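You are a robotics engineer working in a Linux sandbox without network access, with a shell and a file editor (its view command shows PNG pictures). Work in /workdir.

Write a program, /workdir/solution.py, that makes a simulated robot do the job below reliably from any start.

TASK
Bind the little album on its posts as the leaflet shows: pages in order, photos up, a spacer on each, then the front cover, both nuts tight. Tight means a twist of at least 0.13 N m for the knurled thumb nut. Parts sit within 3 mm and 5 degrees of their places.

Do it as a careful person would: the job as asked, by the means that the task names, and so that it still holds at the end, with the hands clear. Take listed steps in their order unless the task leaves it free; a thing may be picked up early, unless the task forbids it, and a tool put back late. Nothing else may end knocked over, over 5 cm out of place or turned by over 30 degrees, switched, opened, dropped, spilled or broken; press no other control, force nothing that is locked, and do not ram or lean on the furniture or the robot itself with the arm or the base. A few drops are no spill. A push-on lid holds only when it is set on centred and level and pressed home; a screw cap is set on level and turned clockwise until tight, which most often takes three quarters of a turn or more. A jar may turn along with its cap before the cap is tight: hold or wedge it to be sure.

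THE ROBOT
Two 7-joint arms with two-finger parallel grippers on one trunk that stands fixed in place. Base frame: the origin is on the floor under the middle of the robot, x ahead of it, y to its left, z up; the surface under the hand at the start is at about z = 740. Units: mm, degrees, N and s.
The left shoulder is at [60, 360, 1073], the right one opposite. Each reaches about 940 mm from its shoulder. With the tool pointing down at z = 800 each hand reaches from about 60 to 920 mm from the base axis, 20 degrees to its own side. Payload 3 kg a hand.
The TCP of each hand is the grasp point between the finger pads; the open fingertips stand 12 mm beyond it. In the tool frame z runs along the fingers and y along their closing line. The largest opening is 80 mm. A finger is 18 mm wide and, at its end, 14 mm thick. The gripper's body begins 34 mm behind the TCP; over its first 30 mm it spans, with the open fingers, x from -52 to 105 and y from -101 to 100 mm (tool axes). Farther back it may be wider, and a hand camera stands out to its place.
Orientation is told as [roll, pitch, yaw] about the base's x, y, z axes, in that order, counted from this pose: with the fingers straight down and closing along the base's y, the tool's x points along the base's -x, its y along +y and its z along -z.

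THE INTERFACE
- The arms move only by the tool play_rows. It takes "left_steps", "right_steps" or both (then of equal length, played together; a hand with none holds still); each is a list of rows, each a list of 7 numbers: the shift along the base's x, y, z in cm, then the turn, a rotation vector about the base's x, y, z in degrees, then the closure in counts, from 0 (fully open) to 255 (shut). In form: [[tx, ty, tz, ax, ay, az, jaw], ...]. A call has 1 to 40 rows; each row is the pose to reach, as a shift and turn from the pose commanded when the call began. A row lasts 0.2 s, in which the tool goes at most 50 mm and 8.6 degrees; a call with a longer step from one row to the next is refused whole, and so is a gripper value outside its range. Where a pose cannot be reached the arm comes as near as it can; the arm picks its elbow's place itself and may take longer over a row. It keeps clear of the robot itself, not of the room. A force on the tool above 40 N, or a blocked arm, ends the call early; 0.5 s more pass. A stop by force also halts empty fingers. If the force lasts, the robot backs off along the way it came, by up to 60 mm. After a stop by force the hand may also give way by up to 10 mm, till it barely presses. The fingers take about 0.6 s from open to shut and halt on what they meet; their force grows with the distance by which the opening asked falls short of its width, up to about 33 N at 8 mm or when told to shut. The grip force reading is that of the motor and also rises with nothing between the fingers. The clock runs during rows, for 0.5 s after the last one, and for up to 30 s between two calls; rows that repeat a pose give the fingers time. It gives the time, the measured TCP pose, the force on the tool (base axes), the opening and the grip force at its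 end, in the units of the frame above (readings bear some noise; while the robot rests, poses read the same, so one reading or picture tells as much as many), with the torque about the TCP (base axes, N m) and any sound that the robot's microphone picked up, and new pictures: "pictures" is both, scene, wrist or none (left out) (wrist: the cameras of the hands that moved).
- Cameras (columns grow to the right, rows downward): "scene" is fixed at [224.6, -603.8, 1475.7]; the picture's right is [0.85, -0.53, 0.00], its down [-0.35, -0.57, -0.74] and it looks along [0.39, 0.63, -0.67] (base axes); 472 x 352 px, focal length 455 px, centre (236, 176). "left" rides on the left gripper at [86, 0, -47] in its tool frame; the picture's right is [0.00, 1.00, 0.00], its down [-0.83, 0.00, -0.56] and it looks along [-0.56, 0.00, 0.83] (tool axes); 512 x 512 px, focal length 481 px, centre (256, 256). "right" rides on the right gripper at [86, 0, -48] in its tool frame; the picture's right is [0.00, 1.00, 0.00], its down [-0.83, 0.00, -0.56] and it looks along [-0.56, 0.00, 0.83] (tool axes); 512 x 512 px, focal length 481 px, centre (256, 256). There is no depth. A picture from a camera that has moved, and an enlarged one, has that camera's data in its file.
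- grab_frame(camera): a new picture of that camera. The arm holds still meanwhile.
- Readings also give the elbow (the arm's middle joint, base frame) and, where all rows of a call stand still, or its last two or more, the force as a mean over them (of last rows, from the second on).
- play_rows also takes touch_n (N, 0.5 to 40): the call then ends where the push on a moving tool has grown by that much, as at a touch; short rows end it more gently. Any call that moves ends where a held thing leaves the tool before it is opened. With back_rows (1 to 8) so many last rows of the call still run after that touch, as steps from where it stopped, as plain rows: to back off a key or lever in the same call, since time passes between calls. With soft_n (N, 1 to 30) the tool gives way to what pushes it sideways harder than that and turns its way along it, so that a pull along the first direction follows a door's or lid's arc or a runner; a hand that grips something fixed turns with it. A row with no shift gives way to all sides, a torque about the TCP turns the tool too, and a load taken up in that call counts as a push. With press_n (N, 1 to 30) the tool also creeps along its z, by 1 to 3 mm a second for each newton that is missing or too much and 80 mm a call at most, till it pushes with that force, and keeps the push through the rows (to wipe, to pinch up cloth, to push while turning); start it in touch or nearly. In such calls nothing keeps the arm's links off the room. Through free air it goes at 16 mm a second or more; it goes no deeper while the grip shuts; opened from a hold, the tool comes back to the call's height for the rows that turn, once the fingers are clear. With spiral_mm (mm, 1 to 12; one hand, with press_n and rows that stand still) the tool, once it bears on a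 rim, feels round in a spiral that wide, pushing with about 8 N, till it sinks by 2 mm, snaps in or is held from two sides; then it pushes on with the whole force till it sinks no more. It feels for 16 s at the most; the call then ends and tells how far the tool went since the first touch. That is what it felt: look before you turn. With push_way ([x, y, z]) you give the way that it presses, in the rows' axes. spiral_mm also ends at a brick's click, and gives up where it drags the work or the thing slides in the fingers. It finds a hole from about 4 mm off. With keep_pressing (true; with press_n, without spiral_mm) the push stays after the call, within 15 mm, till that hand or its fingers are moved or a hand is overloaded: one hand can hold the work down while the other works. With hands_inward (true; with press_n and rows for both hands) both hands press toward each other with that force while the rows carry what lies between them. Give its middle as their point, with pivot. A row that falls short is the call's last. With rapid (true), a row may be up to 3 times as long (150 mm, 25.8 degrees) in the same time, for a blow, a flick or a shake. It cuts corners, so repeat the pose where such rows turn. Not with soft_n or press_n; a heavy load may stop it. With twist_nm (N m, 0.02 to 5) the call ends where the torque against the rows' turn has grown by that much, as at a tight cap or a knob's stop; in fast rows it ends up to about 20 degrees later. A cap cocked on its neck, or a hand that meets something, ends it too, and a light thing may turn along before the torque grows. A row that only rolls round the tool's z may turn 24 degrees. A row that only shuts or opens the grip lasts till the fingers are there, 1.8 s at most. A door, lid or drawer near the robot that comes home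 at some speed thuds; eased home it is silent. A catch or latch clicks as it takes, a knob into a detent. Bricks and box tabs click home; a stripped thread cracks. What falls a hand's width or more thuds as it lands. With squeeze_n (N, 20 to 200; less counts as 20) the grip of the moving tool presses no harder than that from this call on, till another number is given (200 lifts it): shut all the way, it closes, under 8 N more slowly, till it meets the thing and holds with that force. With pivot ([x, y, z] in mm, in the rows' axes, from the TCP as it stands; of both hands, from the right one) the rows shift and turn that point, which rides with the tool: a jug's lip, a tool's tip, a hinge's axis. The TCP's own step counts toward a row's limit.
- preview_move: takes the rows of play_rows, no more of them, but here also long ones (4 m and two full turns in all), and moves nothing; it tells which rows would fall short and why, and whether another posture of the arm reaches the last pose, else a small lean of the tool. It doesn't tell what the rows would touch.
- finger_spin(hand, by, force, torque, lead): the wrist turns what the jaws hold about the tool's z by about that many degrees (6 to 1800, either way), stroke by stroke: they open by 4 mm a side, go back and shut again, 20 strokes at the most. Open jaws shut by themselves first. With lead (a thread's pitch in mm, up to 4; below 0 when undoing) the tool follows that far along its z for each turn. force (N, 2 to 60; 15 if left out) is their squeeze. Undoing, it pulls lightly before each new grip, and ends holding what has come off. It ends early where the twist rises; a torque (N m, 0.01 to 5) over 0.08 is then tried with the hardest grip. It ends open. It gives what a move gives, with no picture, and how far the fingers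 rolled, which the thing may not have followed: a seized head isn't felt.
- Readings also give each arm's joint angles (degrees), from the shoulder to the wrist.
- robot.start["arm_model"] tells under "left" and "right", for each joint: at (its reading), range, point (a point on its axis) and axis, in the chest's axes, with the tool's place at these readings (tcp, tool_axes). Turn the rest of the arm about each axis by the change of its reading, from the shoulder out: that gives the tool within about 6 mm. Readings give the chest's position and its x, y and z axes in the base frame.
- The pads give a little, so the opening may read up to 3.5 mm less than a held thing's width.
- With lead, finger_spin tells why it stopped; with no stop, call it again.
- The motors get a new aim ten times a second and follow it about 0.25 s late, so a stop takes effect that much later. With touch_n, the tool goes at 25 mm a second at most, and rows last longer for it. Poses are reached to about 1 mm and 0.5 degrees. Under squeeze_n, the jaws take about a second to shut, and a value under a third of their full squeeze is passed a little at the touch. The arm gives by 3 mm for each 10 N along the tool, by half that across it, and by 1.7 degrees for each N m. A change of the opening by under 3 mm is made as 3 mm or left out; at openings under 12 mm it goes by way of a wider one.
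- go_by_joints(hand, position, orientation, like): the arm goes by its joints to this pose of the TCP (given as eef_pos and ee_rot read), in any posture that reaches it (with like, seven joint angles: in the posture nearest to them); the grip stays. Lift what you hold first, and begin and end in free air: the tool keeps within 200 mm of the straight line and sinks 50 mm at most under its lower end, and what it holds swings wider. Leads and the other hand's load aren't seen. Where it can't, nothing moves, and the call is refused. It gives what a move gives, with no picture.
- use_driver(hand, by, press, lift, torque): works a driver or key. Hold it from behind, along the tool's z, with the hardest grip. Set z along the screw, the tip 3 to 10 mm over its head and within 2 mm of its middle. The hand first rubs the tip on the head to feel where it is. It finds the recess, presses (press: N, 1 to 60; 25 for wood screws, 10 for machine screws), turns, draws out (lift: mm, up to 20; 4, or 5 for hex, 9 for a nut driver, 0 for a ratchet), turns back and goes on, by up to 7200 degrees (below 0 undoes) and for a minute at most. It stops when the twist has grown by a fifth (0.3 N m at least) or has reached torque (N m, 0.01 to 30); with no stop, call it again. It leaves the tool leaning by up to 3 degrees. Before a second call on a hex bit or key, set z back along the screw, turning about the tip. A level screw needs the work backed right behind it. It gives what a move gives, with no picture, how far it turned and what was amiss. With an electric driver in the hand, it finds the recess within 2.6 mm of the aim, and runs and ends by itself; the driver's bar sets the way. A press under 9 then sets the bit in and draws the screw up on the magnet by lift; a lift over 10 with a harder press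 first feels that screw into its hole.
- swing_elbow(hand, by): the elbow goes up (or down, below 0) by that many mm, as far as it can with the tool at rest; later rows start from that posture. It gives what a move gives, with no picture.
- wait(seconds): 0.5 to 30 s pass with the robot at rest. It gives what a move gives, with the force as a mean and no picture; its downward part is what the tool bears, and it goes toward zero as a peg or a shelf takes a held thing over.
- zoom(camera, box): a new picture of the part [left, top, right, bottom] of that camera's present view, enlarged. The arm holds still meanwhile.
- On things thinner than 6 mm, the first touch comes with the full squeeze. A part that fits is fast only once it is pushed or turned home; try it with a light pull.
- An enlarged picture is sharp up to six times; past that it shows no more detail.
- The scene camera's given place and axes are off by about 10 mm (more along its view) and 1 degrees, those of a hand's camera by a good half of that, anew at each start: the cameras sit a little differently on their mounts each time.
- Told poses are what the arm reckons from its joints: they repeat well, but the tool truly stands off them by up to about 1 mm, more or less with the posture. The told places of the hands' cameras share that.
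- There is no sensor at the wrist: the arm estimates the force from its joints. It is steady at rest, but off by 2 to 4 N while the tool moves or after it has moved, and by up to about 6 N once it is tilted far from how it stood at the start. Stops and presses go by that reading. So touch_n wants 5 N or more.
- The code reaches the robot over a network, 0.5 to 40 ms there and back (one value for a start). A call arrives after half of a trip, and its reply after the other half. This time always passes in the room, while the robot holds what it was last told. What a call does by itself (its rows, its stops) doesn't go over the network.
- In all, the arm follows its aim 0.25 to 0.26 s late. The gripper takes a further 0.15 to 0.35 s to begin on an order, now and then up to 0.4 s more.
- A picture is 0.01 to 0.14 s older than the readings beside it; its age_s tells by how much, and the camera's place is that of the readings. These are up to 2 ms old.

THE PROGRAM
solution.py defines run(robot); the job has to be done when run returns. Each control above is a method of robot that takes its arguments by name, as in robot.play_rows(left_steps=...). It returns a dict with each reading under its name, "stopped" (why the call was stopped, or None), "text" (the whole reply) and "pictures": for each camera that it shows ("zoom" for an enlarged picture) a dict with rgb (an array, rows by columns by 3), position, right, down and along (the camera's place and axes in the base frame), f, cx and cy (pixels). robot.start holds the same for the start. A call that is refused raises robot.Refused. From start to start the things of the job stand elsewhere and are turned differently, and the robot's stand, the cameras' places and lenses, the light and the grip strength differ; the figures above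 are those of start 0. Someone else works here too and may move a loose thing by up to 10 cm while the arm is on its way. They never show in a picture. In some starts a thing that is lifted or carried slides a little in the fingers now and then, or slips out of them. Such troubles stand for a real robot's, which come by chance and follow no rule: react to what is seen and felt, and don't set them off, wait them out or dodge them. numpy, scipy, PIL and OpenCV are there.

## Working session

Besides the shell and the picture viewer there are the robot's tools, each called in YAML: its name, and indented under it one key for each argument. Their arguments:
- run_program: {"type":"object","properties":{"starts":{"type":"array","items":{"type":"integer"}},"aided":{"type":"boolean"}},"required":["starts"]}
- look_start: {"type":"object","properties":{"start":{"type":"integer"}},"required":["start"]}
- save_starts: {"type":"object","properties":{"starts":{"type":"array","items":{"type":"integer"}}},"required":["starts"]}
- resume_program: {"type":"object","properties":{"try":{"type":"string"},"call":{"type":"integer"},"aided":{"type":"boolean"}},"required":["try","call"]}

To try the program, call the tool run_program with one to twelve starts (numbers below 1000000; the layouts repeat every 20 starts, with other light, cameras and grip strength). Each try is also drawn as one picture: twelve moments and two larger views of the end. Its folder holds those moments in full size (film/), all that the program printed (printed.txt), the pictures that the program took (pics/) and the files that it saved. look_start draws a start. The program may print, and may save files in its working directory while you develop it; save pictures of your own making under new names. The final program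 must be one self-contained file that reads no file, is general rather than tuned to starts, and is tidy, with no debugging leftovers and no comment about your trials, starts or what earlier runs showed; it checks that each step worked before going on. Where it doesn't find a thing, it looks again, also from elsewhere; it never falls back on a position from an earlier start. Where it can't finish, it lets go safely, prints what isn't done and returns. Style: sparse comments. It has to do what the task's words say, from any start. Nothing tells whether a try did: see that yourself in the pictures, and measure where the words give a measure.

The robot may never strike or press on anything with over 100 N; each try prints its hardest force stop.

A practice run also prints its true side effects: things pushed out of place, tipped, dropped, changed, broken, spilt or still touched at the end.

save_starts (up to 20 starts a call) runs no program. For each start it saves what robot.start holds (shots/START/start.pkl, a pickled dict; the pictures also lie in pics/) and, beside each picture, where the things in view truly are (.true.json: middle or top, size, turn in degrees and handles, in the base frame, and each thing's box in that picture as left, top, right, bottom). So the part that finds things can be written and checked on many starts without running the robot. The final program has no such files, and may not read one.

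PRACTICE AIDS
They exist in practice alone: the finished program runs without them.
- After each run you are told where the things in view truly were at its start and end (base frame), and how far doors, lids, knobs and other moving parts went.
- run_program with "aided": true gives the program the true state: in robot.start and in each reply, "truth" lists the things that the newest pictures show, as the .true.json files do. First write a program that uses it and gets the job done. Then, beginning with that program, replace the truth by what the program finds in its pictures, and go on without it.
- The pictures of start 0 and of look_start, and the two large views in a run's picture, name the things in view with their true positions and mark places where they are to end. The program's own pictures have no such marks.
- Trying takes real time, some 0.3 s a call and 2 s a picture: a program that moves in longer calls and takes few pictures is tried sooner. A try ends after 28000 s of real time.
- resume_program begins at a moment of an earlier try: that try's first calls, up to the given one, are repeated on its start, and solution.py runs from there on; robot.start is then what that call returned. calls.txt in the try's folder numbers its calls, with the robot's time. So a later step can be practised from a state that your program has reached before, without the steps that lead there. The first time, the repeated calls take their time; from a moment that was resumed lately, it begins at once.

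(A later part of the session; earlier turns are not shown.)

```bash
cd /workdir; cat dev/p1_vision.py
```

```text
import contextlib
import functools
import itertools

import numpy as np
import cv2
from scipy.ndimage import uniform_filter1d
from scipy.spatial import cKDTree
from scipy.spatial.transform import Rotation

# Part frame: origin under the middle, x along the length, y toward the holes, z up. Sizes in mm.
LENGTH, HOLE_X, HOLE_R = 148.0, 50.0, 3.3
POST_R, POST_TOP = 2.5, 52.0
NUT_R, NUT_H, BORE_R = 9.0, 11.0, 2.8
PHOTO = 4.0
PAGES = ('red', 'yellow', 'green', 'teal', 'pink')
# log(R/G), log(B/G) after balancing on the grey board
TINT = {'red': (0.88, 0.02), 'yellow': (0.27, -1.02), 'green': (-0.49, -0.54), 'teal': (-0.63, 0.01),
        'pink': (0.44, 0.12), 'spacer': (0.31, -0.39), 'cover': (-0.24, 0.38), 'back': (-0.24, 0.38),
        'nut': (0.25, -0.95)}
UNDERSIDE = {kind: kind + ' underside' for kind in PAGES + ('cover',)}
COARSE, FINE = (7, 4, 2.5, 1.6, 1.0, 0.7), (1.8, 1.2, 0.8, 0.6)
DOWN = np.diag([-1.0, 1.0, -1.0])
UP = np.array([0.0, 0.0, 1.0])


def length_of(kind):
    return 2 * NUT_R if kind == 'nut' else LENGTH


def width_of(kind):
    return {'spacer': 18.0, 'nut': 2 * NUT_R}.get(kind, 58.0)


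def thickness_of(kind):
    return {'spacer': 4.0, 'nut': NUT_H, 'cover': 3.5, 'back': 3.5}.get(kind.split()[0], 3.0)


def hole_y(kind):
    return 0.0 if kind in ('spacer', 'nut') else 20.0


def pose(p=(0, 0, 0), R=None):
    T = np.eye(4)
    T[:3, 3] = p
    if R is not None:
        T[:3, :3] = R
    return T


def turn(axis, degrees):
    axis = np.asarray(axis, float)
    return Rotation.from_rotvec(axis / np.linalg.norm(axis) * degrees, degrees=True).as_matrix()


def twist(v):
    return pose(v[:3], Rotation.from_rotvec(v[3:], degrees=True).as_matrix())


def untwist(T):
    return np.r_[T[:3, 3], Rotation.from_matrix(T[:3, :3]).as_rotvec(degrees=True)]


def inv(T):
    return pose(-T[:3, :3].T @ T[:3, 3], T[:3, :3].T)


def apply(T, P):
    return np.asarray(P, float) @ T[:3, :3].T + T[:3, 3]


def unit(v):
    v = np.asarray(v, float)
    return v / (np.linalg.norm(v, axis=-1, keepdims=True) + 1e-12)


def heading(T):
    return np.degrees(np.arctan2(T[1, 0], T[0, 0]))


def tilt(T):
    return np.degrees(np.arccos(min(1.0, abs(T[2, 2]))))


def wrap(degrees):
    return (degrees + 180.0) % 360.0 - 180.0


def chroma(rgb):
    c = np.log(np.maximum(rgb, 0) + 4.0)
    return np.stack([c[..., 0] - c[..., 1], c[..., 2] - c[..., 1]], -1)


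def likeness(rgb, kind):
    c, kind = chroma(rgb), kind.split()[0]
    t = np.array(TINT[kind]) * 0.95
    size = np.linalg.norm(t)
    along = c @ t / size
    across = np.abs(c[..., 0] * t[1] - c[..., 1] * t[0]) / size
    strong = np.clip((along / size - 0.3) / 0.35, 0, 1)
    if kind not in ('red', 'yellow', 'nut'):
        strong = strong * np.clip(((3.2 if kind in ('cover', 'back') else 2.2) - along / size) / 0.5, 0, 1)
    return (strong * np.exp(-(across / (0.04 + 0.26 * np.abs(along))) ** 4)).astype(np.float32)


def board_grey(rgb, guess=None):
    """The board's colour in a picture: the bluest of the big dull patches, or the one nearest a guess."""
    px = cv2.resize(rgb, (96, 96), interpolation=cv2.INTER_AREA).reshape(-1, 3)
    px = px[(px.min(1) > 35) & (px.max(1) < 254)]
    if len(px) < 200:
        return np.zeros(2) if guess is None else guess
    c = chroma(px)
    count, edges, _ = np.histogram2d(c[:, 0], c[:, 1], bins=90, range=[[-0.45, 0.45]] * 2)
    count = cv2.GaussianBlur(count, (0, 0), 1.5)
    peaks = (edges[:-1] + 0.005)[np.argwhere((count == cv2.dilate(count, np.ones((5, 5)))) & (count > 0))]
    share = np.array([(np.linalg.norm(c - p, axis=1) < 0.04).mean() for p in peaks])
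    if guess is None:
        ok = (share > 0.06) & (peaks[:, 1] < 0.25) & (peaks[:, 0] > -0.2)
        rank = peaks[:, 1] - peaks[:, 0] + 0.2 * share
    else:
        off = np.linalg.norm(peaks - guess, axis=1)
        ok = (share > 0.02) & (off < 0.13)
        rank = 0.15 * share - off
    if not ok.any():
        return np.zeros(2) if guess is None else guess
    best = peaks[ok][np.argmax(rank[ok])]
    return c[np.linalg.norm(c - best, axis=1) < 0.04].mean(0)


class View:
    """One picture with its camera. `fix` corrects the told camera pose."""

    def __init__(self, pic, fix=None, grey=None, fingers=None):
        u, _, vt = np.linalg.svd(np.column_stack([pic['right'], pic['down'], pic['along']]))
        self.told = pose(pic['position'], u @ vt)
        self.f, self.c = float(pic['f']), np.array([pic['cx'], pic['cy']], float) - 0.5
        rgb = pic['rgb'].astype(np.float32)
        self.grey = board_grey(rgb, grey)
        gain = np.exp([-self.grey[0], 0.0, -self.grey[1]]).astype(np.float32)
        self.img = cv2.GaussianBlur(rgb * gain, (0, 0), 0.7)
        self.size = np.array(rgb.shape[1::-1])
        self.free = np.ones(rgb.shape[:2], np.uint8)
        self.set_fix(np.eye(4) if fix is None else fix)
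        for corners in fingers or ():
            self.cover_up(corners)

    def set_fix(self, fix):
        self.T = self.told @ fix
        self.eye = self.T[:3, 3]

    def cover_up(self, corners):
        uv = np.clip(self.px(corners), -5000, 5000).astype(np.int32)
        cv2.fillConvexPoly(self.free, cv2.convexHull(uv), 0)

    def depth(self, P):
        return (np.asarray(P) - self.eye) @ self.T[:3, 2]

    def px(self, P):
        Q = (np.asarray(P, float) - self.eye) @ self.T[:3, :3]
        return Q[..., :2] / np.maximum(Q[..., 2:], 1.0) * self.f + self.c

    def hit(self, uv, z):
        d = (np.asarray(uv, float) - self.c) / self.f
        d = np.concatenate([d, np.ones(d.shape[:-1] + (1,))], -1) @ self.T[:3, :3].T
        return self.eye + d * ((z - self.eye[2]) / np.minimum(d[..., 2:], -0.2))

    def at(self, uv):
        m = np.clip(uv, -10, 4000).astype(np.float32).reshape(-1, uv.shape[-2], 2)
        return cv2.remap(self.img, m, None, cv2.INTER_LINEAR, borderMode=cv2.BORDER_REPLICATE).reshape(
            uv.shape[:-1] + (3,))

    def shows(self, uv, P=None):
        """Which pixels are in the picture, and either clear of the fingers or those of points P before them."""
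        inside = np.all((uv >= 2) & (uv <= self.size - 3), -1)
        ij = np.clip(np.round(uv), 0, self.size - 1).astype(int)
        before = False if P is None else (P - self.tool[:3, 3]) @ self.tool[:3, 0] > 13
        return inside & ((self.free[ij[..., 1], ij[..., 0]] > 0) | before)

    def plan(self, centre, half, z, step):
        """The picture laid flat on the plane at height z: points, colours and where they are seen."""
        g = np.arange(-round(half / step), round(half / step) + 1) * step
        P = np.stack(np.meshgrid(centre[0] + g, centre[1] + g, [z], indexing='ij'), -1)[:, :, 0]
        uv = self.px(P)
        return P, self.at(uv), self.shows(uv) & (self.depth(P) > 20)


def stencil(kind, x, y):
    """Masks in the part frame: bare face, pictured face, and the ring around the part."""
    if kind == 'nut':
        r = np.hypot(x, y)
        return r < NUT_R - 1, np.zeros(x.shape, bool), (r > NUT_R + 7) & (r < NUT_R + 13)
    out = np.maximum(np.abs(x) - LENGTH / 2, np.abs(y) - width_of(kind) / 2)
    ring = (out > 3) & (out < 12)
    if kind in PAGES:
        marked = (np.abs(x) < 66) & (y > -24) & (y < 5)
        bare = (out < -1) & ((y > 10) | (np.abs(x) > 69))
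    elif kind == 'cover':
        marked = (np.abs(x) < 42) & (y > -19) & (y < 3)
        bare = (out < -1) & ((np.abs(x) > 47) | (y > 8) | (y < -23))
    else:
        marked = np.zeros(x.shape, bool)
        bare = out < -1
    return bare, marked, ring


def spot_parts(view, kind, centre, half, z, most, step, least=0.3):
    """Rough poses of flat parts of one kind around a centre, best first, as (score, pose)."""
    size = length_of(kind) / 2 + 18
    P, rgb, seen = view.plan(centre, half + size, z + thickness_of(kind) / 2, step)
    seen = seen.astype(np.float32)
    like = likeness(rgb, kind) * seen
    if like.sum() * step ** 2 < 120:
        return []
    c = chroma(rgb)
    if kind in PAGES:
        mark = np.clip((c[..., 1] - c[..., 0] - 0.2) / 0.3, 0, 1).astype(np.float32) * seen * (1 - like)
    else:
        mark = seen - like
    n = int(size / step)
    gx, gy = np.meshgrid(*[np.arange(-n, n + 1) * step] * 2, indexing='ij')
    best = np.full(seen.shape, -1.0, np.float32)
    best_angle = np.zeros(seen.shape, np.float32)

    def mean(img, mask):
        k = mask.astype(np.float32) / mask.sum()
        share = cv2.filter2D(seen, -1, k, borderType=cv2.BORDER_CONSTANT)
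        return cv2.filter2D(img, -1, k, borderType=cv2.BORDER_CONSTANT) / np.maximum(share, 0.55)

    for angle in np.arange(0, {'spacer': 180, 'back': 180, 'nut': 1}.get(kind, 360), 5.0):
        ca, sa = np.cos(np.radians(angle)), np.sin(np.radians(angle))
        bare, marked, ring = stencil(kind, gx * ca + gy * sa, gy * ca - gx * sa)
        score = mean(like, bare)
        if marked.any():
            score = score * (0.45 + 0.55 * np.minimum(mean(mark, marked) / 0.6, 1))
        score = score - 1.3 * mean(like, ring)
        better = score > best
        best[better], best_angle[better] = score[better], angle
    best[np.abs(P[..., :2] - np.asarray(centre)[:2]).max(-1) > half] = -1
    found = []
    while len(found) < most and best.max() > least:
        i = np.unravel_index(np.argmax(best), best.shape)
        T = pose([P[i][0], P[i][1], z], turn(UP, best_angle[i]))
        found.append((float(best[i]), T))
        local = apply(inv(T), P)
        best[(np.abs(local[..., 0]) < size + 4) & (np.abs(local[..., 1]) < width_of(kind))] = -1
    return found


@functools.cache
def outline(kind):
    """Points on a part's top edges and the way out of the material there; which are on holes, which on photos."""
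    a, b, top = LENGTH / 2, width_of(kind) / 2, thickness_of(kind)
    rows = []
    for s in (-1, 1):
        rows += [(x, s * b, top, 0, s, 0) for x in np.arange(-a + 1, a - 0.9, 2.0)]
        rows += [(s * a, y, top, s, 0, 0) for y in np.arange(-b + 2, b - 1, 2.0)]
        for t in np.arange(24) * np.pi / 12 if kind != 'back' else ():
            rows.append((s * HOLE_X + HOLE_R * np.cos(t), hole_y(kind) + HOLE_R * np.sin(t), top, -np.cos(t), -np.sin(t), 1))
        for middle in (-48, 0, 48) if kind in PAGES else ():
            rows += [(middle + x, -9.5 + s * 16.5, top + PHOTO, 0, s, 2) for x in np.arange(-18, 19, 4.0)]
    rows = np.array(rows)
    return rows[:, :3], rows[:, 3:] * [1, 1, 0], rows[:, 5] == 1, rows[:, 5] == 2


def nut_outline(eye):
    """The same for the silhouette of a nut, seen from `eye` in its own frame."""
    t = np.arange(48) * np.pi / 24
    N = np.c_[np.cos(t), np.sin(t), 0 * t]
    far = ((eye - NUT_R * N) * N).sum(1) < 0
    above = eye[2] > NUT_H / 2
    P = np.r_[(NUT_R - 0.2) * N + np.where(far == above, NUT_H - 0.2, 0.2)[:, None] * UP,
              BORE_R * N[::2] + above * NUT_H * UP]
    N = np.r_[N, -N[::2]]
    along = np.cross(N, UP)
    away = np.hypot(*eye[:2])
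    for s in (-1, 1) if away > 3 * NUT_R else ():
        n = turn(UP, s * np.degrees(np.arccos(NUT_R / away))) @ unit(eye * [1, 1, 0])
        P = np.r_[P, (NUT_R - 0.1) * n + np.arange(1, NUT_H)[:, None] * UP]
        N, along = (np.r_[a, np.tile(b, (len(P) - len(a), 1))] for a, b in ((N, n), (along, UP)))
    return P, N, along


class Edges:
    """Measured edge points: model points P, pixels uv, normals n in the picture and weights w."""

    def __init__(self, view, P, uv, n, w, tried, found):
        self.view, self.found = view, found[tried]
        self.P, self.uv, self.n, self.w = (a[tried & found] for a in (P, uv, n, w))
        self.lengthwise = np.zeros(len(self.found), bool)

    def misfit(self, T):
        return ((self.view.px(apply(T, self.P)) - self.uv) * self.n).sum(1)


def profiles(view, T, P, N, along, reach):
    """Colours along the picture normals of model edge points, within `reach` mm to both sides."""
    W = apply(T, P)
    uv = view.px(W)
    t = unit(view.px(W + 0.1 * along @ T[:3, :3].T) - uv)
    n = np.c_[t[:, 1], -t[:, 0]]
    out = ((view.px(W + 0.1 * N @ T[:3, :3].T) - uv) * n).sum(1) * 10
    n *= np.where(out < 0, -1, 1)[:, None]
    rise = ((view.px(W + 0.1 * T[:3, 2]) - uv) * n).sum(1) * 10
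    half = np.maximum(np.hypot(out * reach, rise * 0.7 * min(reach, 2)), 3.0)
    ok = view.shows(uv - 3 * n, W) & view.shows(uv + 3 * n, W) & (view.depth(W) > 20)
    steps = int(np.ceil(2 * half[ok].max())) + 4 if ok.any() else 5
    s = np.arange(-steps, steps + 1) * 0.5
    line = uv[:, None] + n[:, None] * s[None, :, None]
    colours = sum(view.at(line + k * t[:, None]) for k in (-1.0, 0.0, 1.0)) / 3
    return uv, n, s, colours, (np.abs(s)[None] <= half[:, None]) & view.shows(line, W[:, None]), ok


def peak(g, i):
    rows = np.arange(len(g))
    i = np.clip(i, 1, g.shape[1] - 2)
    a, b, c = g[rows, i - 1], g[rows, i], g[rows, i + 1]
    return i + np.clip(0.5 * (a - c) / np.minimum(a - 2 * b + c, -1e-6), -1, 1)


def slope(colours):
    d = np.zeros_like(colours)
    d[:, 2:-2] = colours[:, 4:] - colours[:, :-4]
    return d


def colour_end(like, within, k):
    total = np.pad(np.cumsum(like, 1), ((0, 0), (k, k)), mode='edge')
    g = (2 * total[:, k:-k] - total[:, :-2 * k] - total[:, 2 * k:]) / k * within
    return np.roll(g, 1, 1) / 2 + g / 2


def nut_edges(view, T, reach):
    P, N, along = nut_outline(apply(inv(T), view.eye))
    uv, n, s, colours, within, ok = profiles(view, T, P, N, along, reach)
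    if reach > 2:
        ok &= np.hypot(P[:, 0], P[:, 1]) > 2 * BORE_R
    brass = colours @ np.float32([0.6, 0.4, -1.0])
    g = colour_end(brass, within, 4) * (np.roll(likeness(colours, 'nut'), 5, 1) > 0.2)
    uv = uv + n * (s[0] + 0.5 * peak(g, g.argmax(1)))[:, None]
    return Edges(view, P, uv, n, np.ones(len(P)), ok, g.max(1) > 5)


def part_edges(view, kind, T, reach):
    """Far off, the part's edge is where its colour ends; near, a clear step at or before that place."""
    if kind == 'nut':
        return nut_edges(view, T, reach)
    P, N, hole, photo = outline(kind)
    eye = apply(inv(T), view.eye)
    # the colour of pages and spacers goes on down their sides; that of the covers doesn't
    facing = (((eye - P) * N).sum(1) > 0) & ~hole & (kind.split()[0] not in ('cover', 'back'))
    P = np.where((facing & ~photo)[:, None], P * [1, 1, 0] + 0.3 * UP, P)
    uv, n, s, colours, within, ok = profiles(view, T, P, N, np.cross(N, UP), reach)
    zoom = view.f / np.maximum(view.depth(apply(T, P)), 20)
    ok &= ~photo | (~facing & (zoom > 3))
    if kind in PAGES:
        bare = 3 - PHOTO * (eye[1] + 26) / max(eye[2] - 7, 1)
        ok &= (P[:, 1] > -28.9) | (np.abs(P[:, 0]) > 70) | (bare * zoom > 6) | (zoom <= 3)
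    like = likeness(colours, kind)
    if reach > 2:
        like[photo] = 1 - like[photo]
        g = colour_end(like, within, 9)
        i = g.argmax(1)
        ok &= ~hole & ~(photo & (N[:, 1] < 0))
        good = g.max(1) > 0.35
    else:
        light = colours[photo].min(2)
        like[photo] = light > 0.7 * light.max(1, keepdims=True)
        g = np.linalg.norm(slope(colours), axis=2)
        g[photo] *= slope(light) < 0
        top = (g >= np.roll(g, 1, 1)) & (g > np.roll(g, -1, 1)) & within & (np.roll(like, 5, 1) > 0.25)
        top[facing] &= (np.roll(like, -4, 1) < 0.8 * np.roll(like, 5, 1))[facing]
        strong = top & (g > np.maximum(0.4 * (g * top).max(1, keepdims=True), 7.0))
        i = np.where(facing, (g * strong).argmax(1), strong.argmax(1))
        good = strong.any(1)
    uv = uv + n * (s[0] + 0.5 * peak(g, i))[:, None]
    edges = Edges(view, P, uv, n, np.where(facing, 0.4, 1.0), ok, good)
    edges.lengthwise = np.abs(N[ok, 0]) > 0.45
    return edges


def solve(residuals, prior, sigma, scale, rounds=6):
    """Robust Gauss-Newton from zero. residuals(x) gives pixels and weights; x is drawn toward prior."""
    x = np.zeros(len(sigma))
    for _ in range(rounds):
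        r, w = residuals(x)
        J = np.column_stack([(residuals(x + 1e-3 * e)[0] - r) * 1e3 for e in np.eye(len(x))])
        w = w / (1 + (r / scale) ** 2) ** 2 / 2.0 ** 2
        H = J.T @ (J * w[:, None]) + np.diag(1 / sigma ** 2)
        x = x - np.linalg.solve(H, J.T @ (w * r) + (x - prior) / sigma ** 2)
    return x, np.sqrt(np.diag(np.linalg.inv(H)))


def stack_up(edges, T):
    return np.concatenate([e.misfit(T) for e in edges]), np.concatenate([e.w for e in edges])


def refine(measure, T0, sigma, reaches, least=30):
    """Fits a pose to the edges that measure(T, reach) finds. Gives the pose and the share of edges that fit."""
    T, sigma = T0, np.array(sigma, float)
    for reach in reaches:
        edges = measure(T, reach)
        zoom = np.mean([e.view.f / max(e.view.depth(T[:3, 3]), 50) for e in edges])
        if sum(len(e.P) for e in edges) >= 8:
            T = T @ twist(solve(lambda v: stack_up(edges, T @ twist(v)), untwist(inv(T) @ T0), sigma,
                                max(1.2, 0.7 * reach * zoom))[0])
    fits = np.concatenate([e.found for e in edges])
    fits[fits.copy()] = np.abs(stack_up(edges, T)[0]) < max(1.0, 0.3 * zoom)
    lengthwise = np.concatenate([e.lengthwise for e in edges])
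    share = fits.sum() / max(least, len(fits))
    return T, min(share, 0.25 + fits[lengthwise].mean()) if lengthwise.any() else share


@functools.cache
def probes(kind):
    """Points on and around a part's top face, in groups, and what its colour counts in each group."""
    a, b = length_of(kind) / 2, width_of(kind) / 2
    x, y = np.random.default_rng(0).uniform(-1, 1, (2, 20000)) * [[a + 13], [b + 13]]
    bare, marked, ring = stencil(kind, x, y)
    ends = (np.abs(x) > a - 10) & (np.abs(y) < b)
    groups = [(bare, 0.7), (bare & ends, 0.3), (ring, -0.7), (ring & ends, -0.3), (marked, -0.4)]
    picks = [(np.flatnonzero(mask)[:int(110 * abs(weight))], weight) for mask, weight in groups if mask.any()]
    i = np.concatenate([i for i, _ in picks])
    member = np.repeat(np.eye(len(picks)), [len(i) for i, _ in picks], 0)
    z = NUT_H / 2 if kind == 'nut' else thickness_of(kind)
    return np.c_[x[i], y[i], np.full(len(i), z)], member, np.array([weight for _, weight in picks])


def hunt(views, kind, T, spread, count=1500, most=8):
    """Likely poses of a part within a spread (mm and degrees) of a guess, by its colour alone, as (score, pose)."""
    P, member, weights = probes(kind)
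    corners = np.array([(x, y, 0) for x in (-1, 1) for y in (-1, 1)]) * [length_of(kind) / 2, width_of(kind) / 2, 0]
    likes = [cv2.GaussianBlur(likeness(view.img, kind), (0, 0), 2) for view in views]
    rng, spread = np.random.default_rng(0), np.array(spread, float)

    def axes(v):
        return (Rotation.from_rotvec(v[:, 3:] * [0, 0, 1], degrees=True) *
                Rotation.from_rotvec(v[:, 3:] * [1, 1, 0], degrees=True)).as_matrix()

    def placed(v, points):
        return apply(T, points @ axes(v).transpose(0, 2, 1) + v[:, None, :3])

    def rate(v):
        X, score = placed(v, P), 0
        for view, like in zip(views, likes):
            uv = view.px(X)
            seen = view.shows(uv, X)
            ij = np.clip(uv, 0, view.size - 1).astype(int)
            doubt = 0.12 * member.sum(0)
            score += (((like[ij[..., 1], ij[..., 0]] * seen) @ member + 0.3 * doubt) / (seen @ member + doubt)) @ weights
        return score / len(views)

    def leaders(v, score, n, apart):
        C, left, kept = placed(v, corners), score.copy(), []
        while len(kept) < n and left.max() > -9:
            kept.append(left.argmax())
            left[np.linalg.norm(C - C[kept[-1]], axis=2).max(1) < apart] = -9
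        return kept

    v = rng.uniform(-1, 1, (count, 6)) * spread
    for step in (10, 6, 4, 2, 0):
        score = np.concatenate([rate(v[i:i + 1000]) for i in range(0, len(v), 1000)])
        kept = leaders(v, score, 40 if step else most, max(step, 6))
        v, score = v[kept], score[kept]
        if step:
            v = np.r_[v, np.clip(np.repeat(v, 25, 0) + rng.normal(size=(25 * len(v), 6)) * np.minimum(0.7 * step, spread), -spread, spread)]
    return [(s, T @ pose(x[:3], R)) for s, x, R in zip(score, v, axes(v))]


def fit_part(views, kind, T, sigma, reaches=COARSE, spread=None):
    """Fits a part's pose from a guess. While the fit is poor, it also starts from likely poses within a spread."""
    def fit(start, steps):
        return refine(lambda X, reach: [part_edges(view, kind, X, reach) for view in views], start, sigma, steps,
                      15 if kind == 'nut' else 30)

    best = fit(T, reaches)
    for _, start in hunt(views, kind, T, spread) if spread and best[1] < 0.7 else ():
        other = fit(start, COARSE[1:])
        if other[1] > best[1] + 0.05:
            best = other
        if best[1] > 0.7:
            break
    return best


def fit_held(view, kind, H):
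    """Fits a part in the fingers. It is taken to have slid along its length only where the picture clearly says so."""
    T = view.tool @ H
    if kind == 'nut':
        sigma, reaches, spread = np.array([0.6, 0.6, 2, 3, 3, 0.1]), (4, 2.5, 1.5, 1.0), (8, 8, 6, 0, 0, 0)
    else:
        roll = np.degrees(np.arcsin(abs(H[2, 1])))
        sigma, reaches, spread = np.array([0.5, 1, 3, 0.7 + 0.2 * roll, 4, 0.3]), (1.8,) + FINE, (35, 0.5, 9, 1 + roll, 25, 0.5)
    still = fit_part([view], kind, T, sigma, reaches)
    slid = fit_part([view], kind, T, sigma + [5, 0, 0, 0, 0, 0], reaches, spread)
    return slid if slid[1] > still[1] + 0.1 else still


def post_edges(view, T, low, reach):
    """The middle lines of both posts above height `low` of the album."""
    P = np.array([(x, hole_y('back'), z) for x in (-HOLE_X, HOLE_X) for z in np.arange(low + 1.5, POST_TOP - 2, 0.7)])
    side = unit(np.cross(UP, P - apply(inv(T), view.eye)))
    uv, n, s, colours, within, ok = profiles(view, T, P, side, np.tile(UP, (len(P), 1)), reach + POST_R + 0.5)
    r = 2 * np.abs(((view.px(apply(T, P + POST_R * side)) - uv) * n).sum(1))
    g = np.minimum(np.linalg.norm(slope(colours), axis=2), 60) * within
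    brass = likeness(colours, 'nut')
    k = np.arange(len(s))
    score = np.zeros_like(g)
    for i in np.flatnonzero(ok):
        a, b = np.interp(k - r[i], k, g[i]), np.interp(k + r[i], k, g[i])
        score[i] = (np.sqrt(a * b) + 0.15 * (a + b)) * uniform_filter1d(brass[i], 2 * int(r[i]) + 1)
    uv = uv + n * (s[0] + 0.5 * peak(score, score.argmax(1)))[:, None]
    return Edges(view, P, uv, n, np.ones(len(P)), ok, score.max(1) > 6)


def page_order(view, foot):
    """The pages in the order of the leaflet's steps. A step shows its new page, with its photos, in full colour."""
    uv = np.stack(np.meshgrid(*[np.arange(n) for n in view.size]), -1)
    ray = np.dstack([(uv - view.c) / view.f, np.ones(uv.shape[:2])]) @ view.T[:3, :3].T
    across, high = ray[..., 1] / ray[..., 0], ray[..., 2] / ray[..., 0]
    free = (view.eye[2] + high * (foot[0] - view.eye[0]) > foot[2]) & (view.free > 0)
    c = chroma(view.img) + [-0.05, 0.1]

    def glow(tint, spread):
        along = np.maximum(c @ unit(tint), 0)
        off = np.linalg.norm(c - along[..., None] * unit(tint), axis=2) / (along + 1e-3)
        full = np.minimum(along / np.linalg.norm(tint), 1) ** 3 * np.exp(-(off / spread) ** 2)
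        return cv2.GaussianBlur((full * free).astype(np.float32), (0, 0), 11)

    photos = glow((-0.7, 0.55), 0.35)
    places = {}
    for kind in PAGES:
        score = np.sqrt(glow(TINT[kind], 0.22) * photos)
        for _, _, at in places.values():
            score[np.linalg.norm(uv - at, axis=2) < 50] = 0
        i = np.unravel_index(score.argmax(), score.shape)
        log('  leaflet', kind, score.max(), score[np.linalg.norm(uv - uv[i], axis=2) > 45].max(), high[i])
        if score.max() < max(0.004, 1.3 * score[np.linalg.norm(uv - uv[i], axis=2) > 45].max()):
            return None
        places[kind] = across[i], np.arctan(high[i]), uv[i]
    heights = np.sort([place[1] for place in places.values()])
    split = heights[np.diff(heights).argmax()]
    return sorted(PAGES, key=lambda kind: (places[kind][1] <= split, -places[kind][0]))
```

```bash
cd /workdir; cat dev/p2_arm.py
```

```text
SIDE = {'left': 1.0, 'right': -1.0}
TIPS = 12.0
# the hand camera's nominal pose in the tool frame
MOUNT = {hand: pose([85.9, 0.05, z], np.column_stack([[0, 1, 0], unit([-0.8268, 0, -0.5625]), unit([-0.5625, 0, 0.8268])]))
         for hand, z in (('left', -47.2), ('right', -47.9))}
STRETCH = 712.0
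SHORT = 'out of reach'


def attitude(yaw, lean=(0, 0)):
    """Tool axes: turned by yaw about the vertical, then leaning by a level rotation vector."""
    return Rotation.from_rotvec([lean[0], lean[1], 0], degrees=True).as_matrix() @ turn(UP, yaw) @ DOWN


def yaw_and_lean(R):
    axis = np.cross(-UP, R[:, 2])
    lean = unit(axis)[:2] * np.degrees(np.arccos(np.clip(-R[2, 2], -1, 1)))
    return heading(attitude(0, lean).T @ R) * -1, lean


class Arm:
    """One arm. Poses are 4 x 4, in the frame in which its camera's place is told."""

    def __init__(self, robot, hand):
        self.robot, self.hand, self.side = robot, hand, SIDE[hand]
        start = robot.start
        self.shoulder = np.array(start['chest position']) + np.array(start['arm_model'][hand]['point'][0])
        self.roll_range = start['arm_model'][hand]['range'][6]
        self.shift, self.skew, self.looks = np.zeros(3), np.zeros(3), 0
        self.fix, self.grey = np.eye(4), None
        self.floor, self.album = BOARD_Z, None
        self.take(start)
        self.note_camera(start['pictures'][hand])
        self.aim = self.tool
        self.jaw = self.counts(self.width)

    @staticmethod
    def counts(width):
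        return float(np.clip(round(255 * (1 - width / 80)), 0, 255))

    def take(self, reply):
        self.reply = reply
        R = Rotation.from_euler('xyz', reply[self.hand + '_ee_rot'], degrees=True).as_matrix() @ DOWN
        self.reading = pose(reply[self.hand + '_eef_pos'], R)
        self.width = reply[self.hand + '_width']
        self.force = np.array(reply[self.hand + '_ft_force'])
        self.joints = np.array(reply[self.hand + '_joint angles'])

    @property
    def tool(self):
        return pose(self.reading[:3, 3] + self.shift, twist(np.r_[0, 0, 0, self.skew])[:3, :3] @ self.reading[:3, :3])

    def note_camera(self, pic):
        T = pose(pic['position'], np.column_stack([pic['right'], pic['down'], pic['along']])) @ inv(MOUNT[self.hand])
        self.looks += 1
        k = max(0.25, 1 / self.looks)
        self.shift += k * (T[:3, 3] - self.reading[:3, 3] - self.shift)
        self.skew += k * (untwist(pose(R=T[:3, :3] @ self.reading[:3, :3].T))[3:] - self.skew)

    def view_of(self, pic):
        tool = self.tool
        w = self.width / 2
        boxes = [[(x, s * y, z) for x in (-a, a) for y in ys for z in zs] for s in (-1, 1)
                 for a, ys, zs in ((10.5, (w - 2.5, w + 16), (-12, TIPS + 1)), (13, (w + 1, w + 32), (-34, -8)))]
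        view = View(pic, self.fix, self.grey, [apply(tool, b) for b in boxes])
        view.tool = view.told @ inv(MOUNT[self.hand])
        return view

    def look(self, around=None, size=None):
        """A new picture; enlarged to `size` mm around a point if one is given."""
        pic = self.robot.grab_frame(camera=self.hand)['pictures'][self.hand] if around is None else None
        if pic is None:
            T = self.tool @ MOUNT[self.hand] @ self.fix
            Q = apply(inv(T), around)
            f = self.robot.start['pictures'][self.hand]['f']
            half = np.clip(size / 2 * f / Q[2], 43, 256)
            u, v = np.clip(Q[:2] / Q[2] * f + 256, half, 512 - half)
            box = [int(u - half), int(v - half), int(u - half) + int(2 * half), int(v - half) + int(2 * half)]
            pic = self.robot.zoom(camera=self.hand, box=box)['pictures']['zoom']
        self.note_camera(pic)
        return self.view_of(pic)

    def posture(self, T):
        """How far the wrist is from the shoulder, and the last joint's angle, for a tool pose."""
        z = T[:3, 2]
        flange = T[:3, 3] - 207 * z - self.shoulder
        wrist = flange
        for _ in range(4):
            d = np.linalg.norm(wrist)
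            bend = np.arccos(np.clip((d * d + 393 ** 2 - 327 ** 2) / (2 * d * 393), -1, 1)) + 0.21
            ray = wrist / d
            forearm = ray * np.cos(bend) - unit(UP - ray * ray[2]) * np.sin(bend)
            out = unit(forearm - z * (forearm @ z) + 0.3 * unit(flange * [1, 1, 0]) * max(0, forearm @ z - 0.8) / 0.2)
            wrist = flange - 88 * unit(out - z * (out @ z))
        roll = self.side * np.degrees(np.arctan2(-np.cross(out, -T[:3, 0]) @ z, out @ -T[:3, 0]))
        middle = np.mean(self.roll_range)
        return np.linalg.norm(wrist), middle + wrap(roll - middle)

    def reaches(self, T, spare=0.0):
        stretch, roll = self.posture(T)
        return 230 < stretch < STRETCH - spare and self.roll_range[0] + 10 < roll < self.roll_range[1] - 10

    def within_reach(self, T):
        """The same pose, leaning toward the shoulder as far as the arm needs it to."""
        axis = np.cross(T[:3, 3] - self.shoulder, UP)
        for lean in np.arange(0, 40, 0.5):
            X = pose(T[:3, 3], turn(axis, lean) @ T[:3, :3])
            if self.posture(X)[0] < STRETCH:
                break
        return X

    def yaw_of(self, T):
        """A pose's yaw, unwound the way the last joint has to turn to get there."""
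        yaw = yaw_and_lean(T[:3, :3])[0]
        d = T[:3, 3] - self.shoulder
        near = np.degrees(np.arctan2(d[1], d[0])) + self.side * self.posture(T)[1]
        return near + wrap(yaw - near)

    def line(self, A, B, speed=40.0, spin=8.0):
        """Poses from A to B, drawn toward the shoulder where the straight way is out of reach."""
        ya, yb = self.yaw_of(A), self.yaw_of(B)
        la, lb = yaw_and_lean(A[:3, :3])[1], yaw_and_lean(B[:3, :3])[1]
        d = B[:3, 3] - A[:3, 3]
        n = int(np.ceil(max(np.linalg.norm(d) / speed, (abs(yb - ya) + np.linalg.norm(lb - la)) / spin, 1e-6)))
        steps = np.ones(n) if n < 3 else np.r_[0.4, np.ones(n - 1), 0.5, 0.1]
        limit = max(STRETCH, self.posture(A)[0], self.posture(B)[0]) + 0.5
        path = []
        for k in np.cumsum(steps) / steps.sum():
            T = pose(A[:3, 3] + k * d, attitude(ya + k * (yb - ya), la + k * (lb - la)))
            path.append(moved(T, max(0, self.posture(T)[0] - limit) * unit((self.shoulder - T[:3, 3]) * [1, 1, 0])))
        return path

    def play(self, path, **options):
        """Plays poses as rows. Gives why the arm did not get to the last one, or None."""
        path = list(path)
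        while path:
            rows = []
            for T in path[:40]:
                w = untwist(pose(R=T[:3, :3] @ self.aim[:3, :3].T))[3:]
                if rows and np.linalg.norm(w) > 160:
                    break
                rows.append([float(v) for v in (*(T[:3, 3] - self.aim[:3, 3]) / 10, *w, self.jaw)])
            try:
                self.take(self.robot.play_rows(**{self.hand + '_steps': rows}, **options))
            except self.robot.Refused as refusal:
                return str(refusal)
            self.aim, path = path[len(rows) - 1], path[len(rows):]
            short = 'out of reach' in self.reply['text'] and np.abs(untwist(inv(self.aim) @ self.tool)).max() > 2
            if self.reply['stopped'] or short:
                self.aim = self.tool
                if self.reply['stopped'] or not path:
                    return self.reply['stopped'] or SHORT
                path = self.line(self.aim, path[0]) + path[1:]
        return None

    def go(self, *targets, speed=40.0, hold=1, **options):
        path = [self.aim]
        for T in targets:
            path += self.line(path[-1], T, speed)
        return self.play(path[1:] + path[-1:] * hold, **options)

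    def set_jaw(self, width, rows=4, **options):
        self.jaw = self.counts(width)
        return self.play([self.aim] * rows, **options)


def moved(T, d):
    return pose(d) @ T
```

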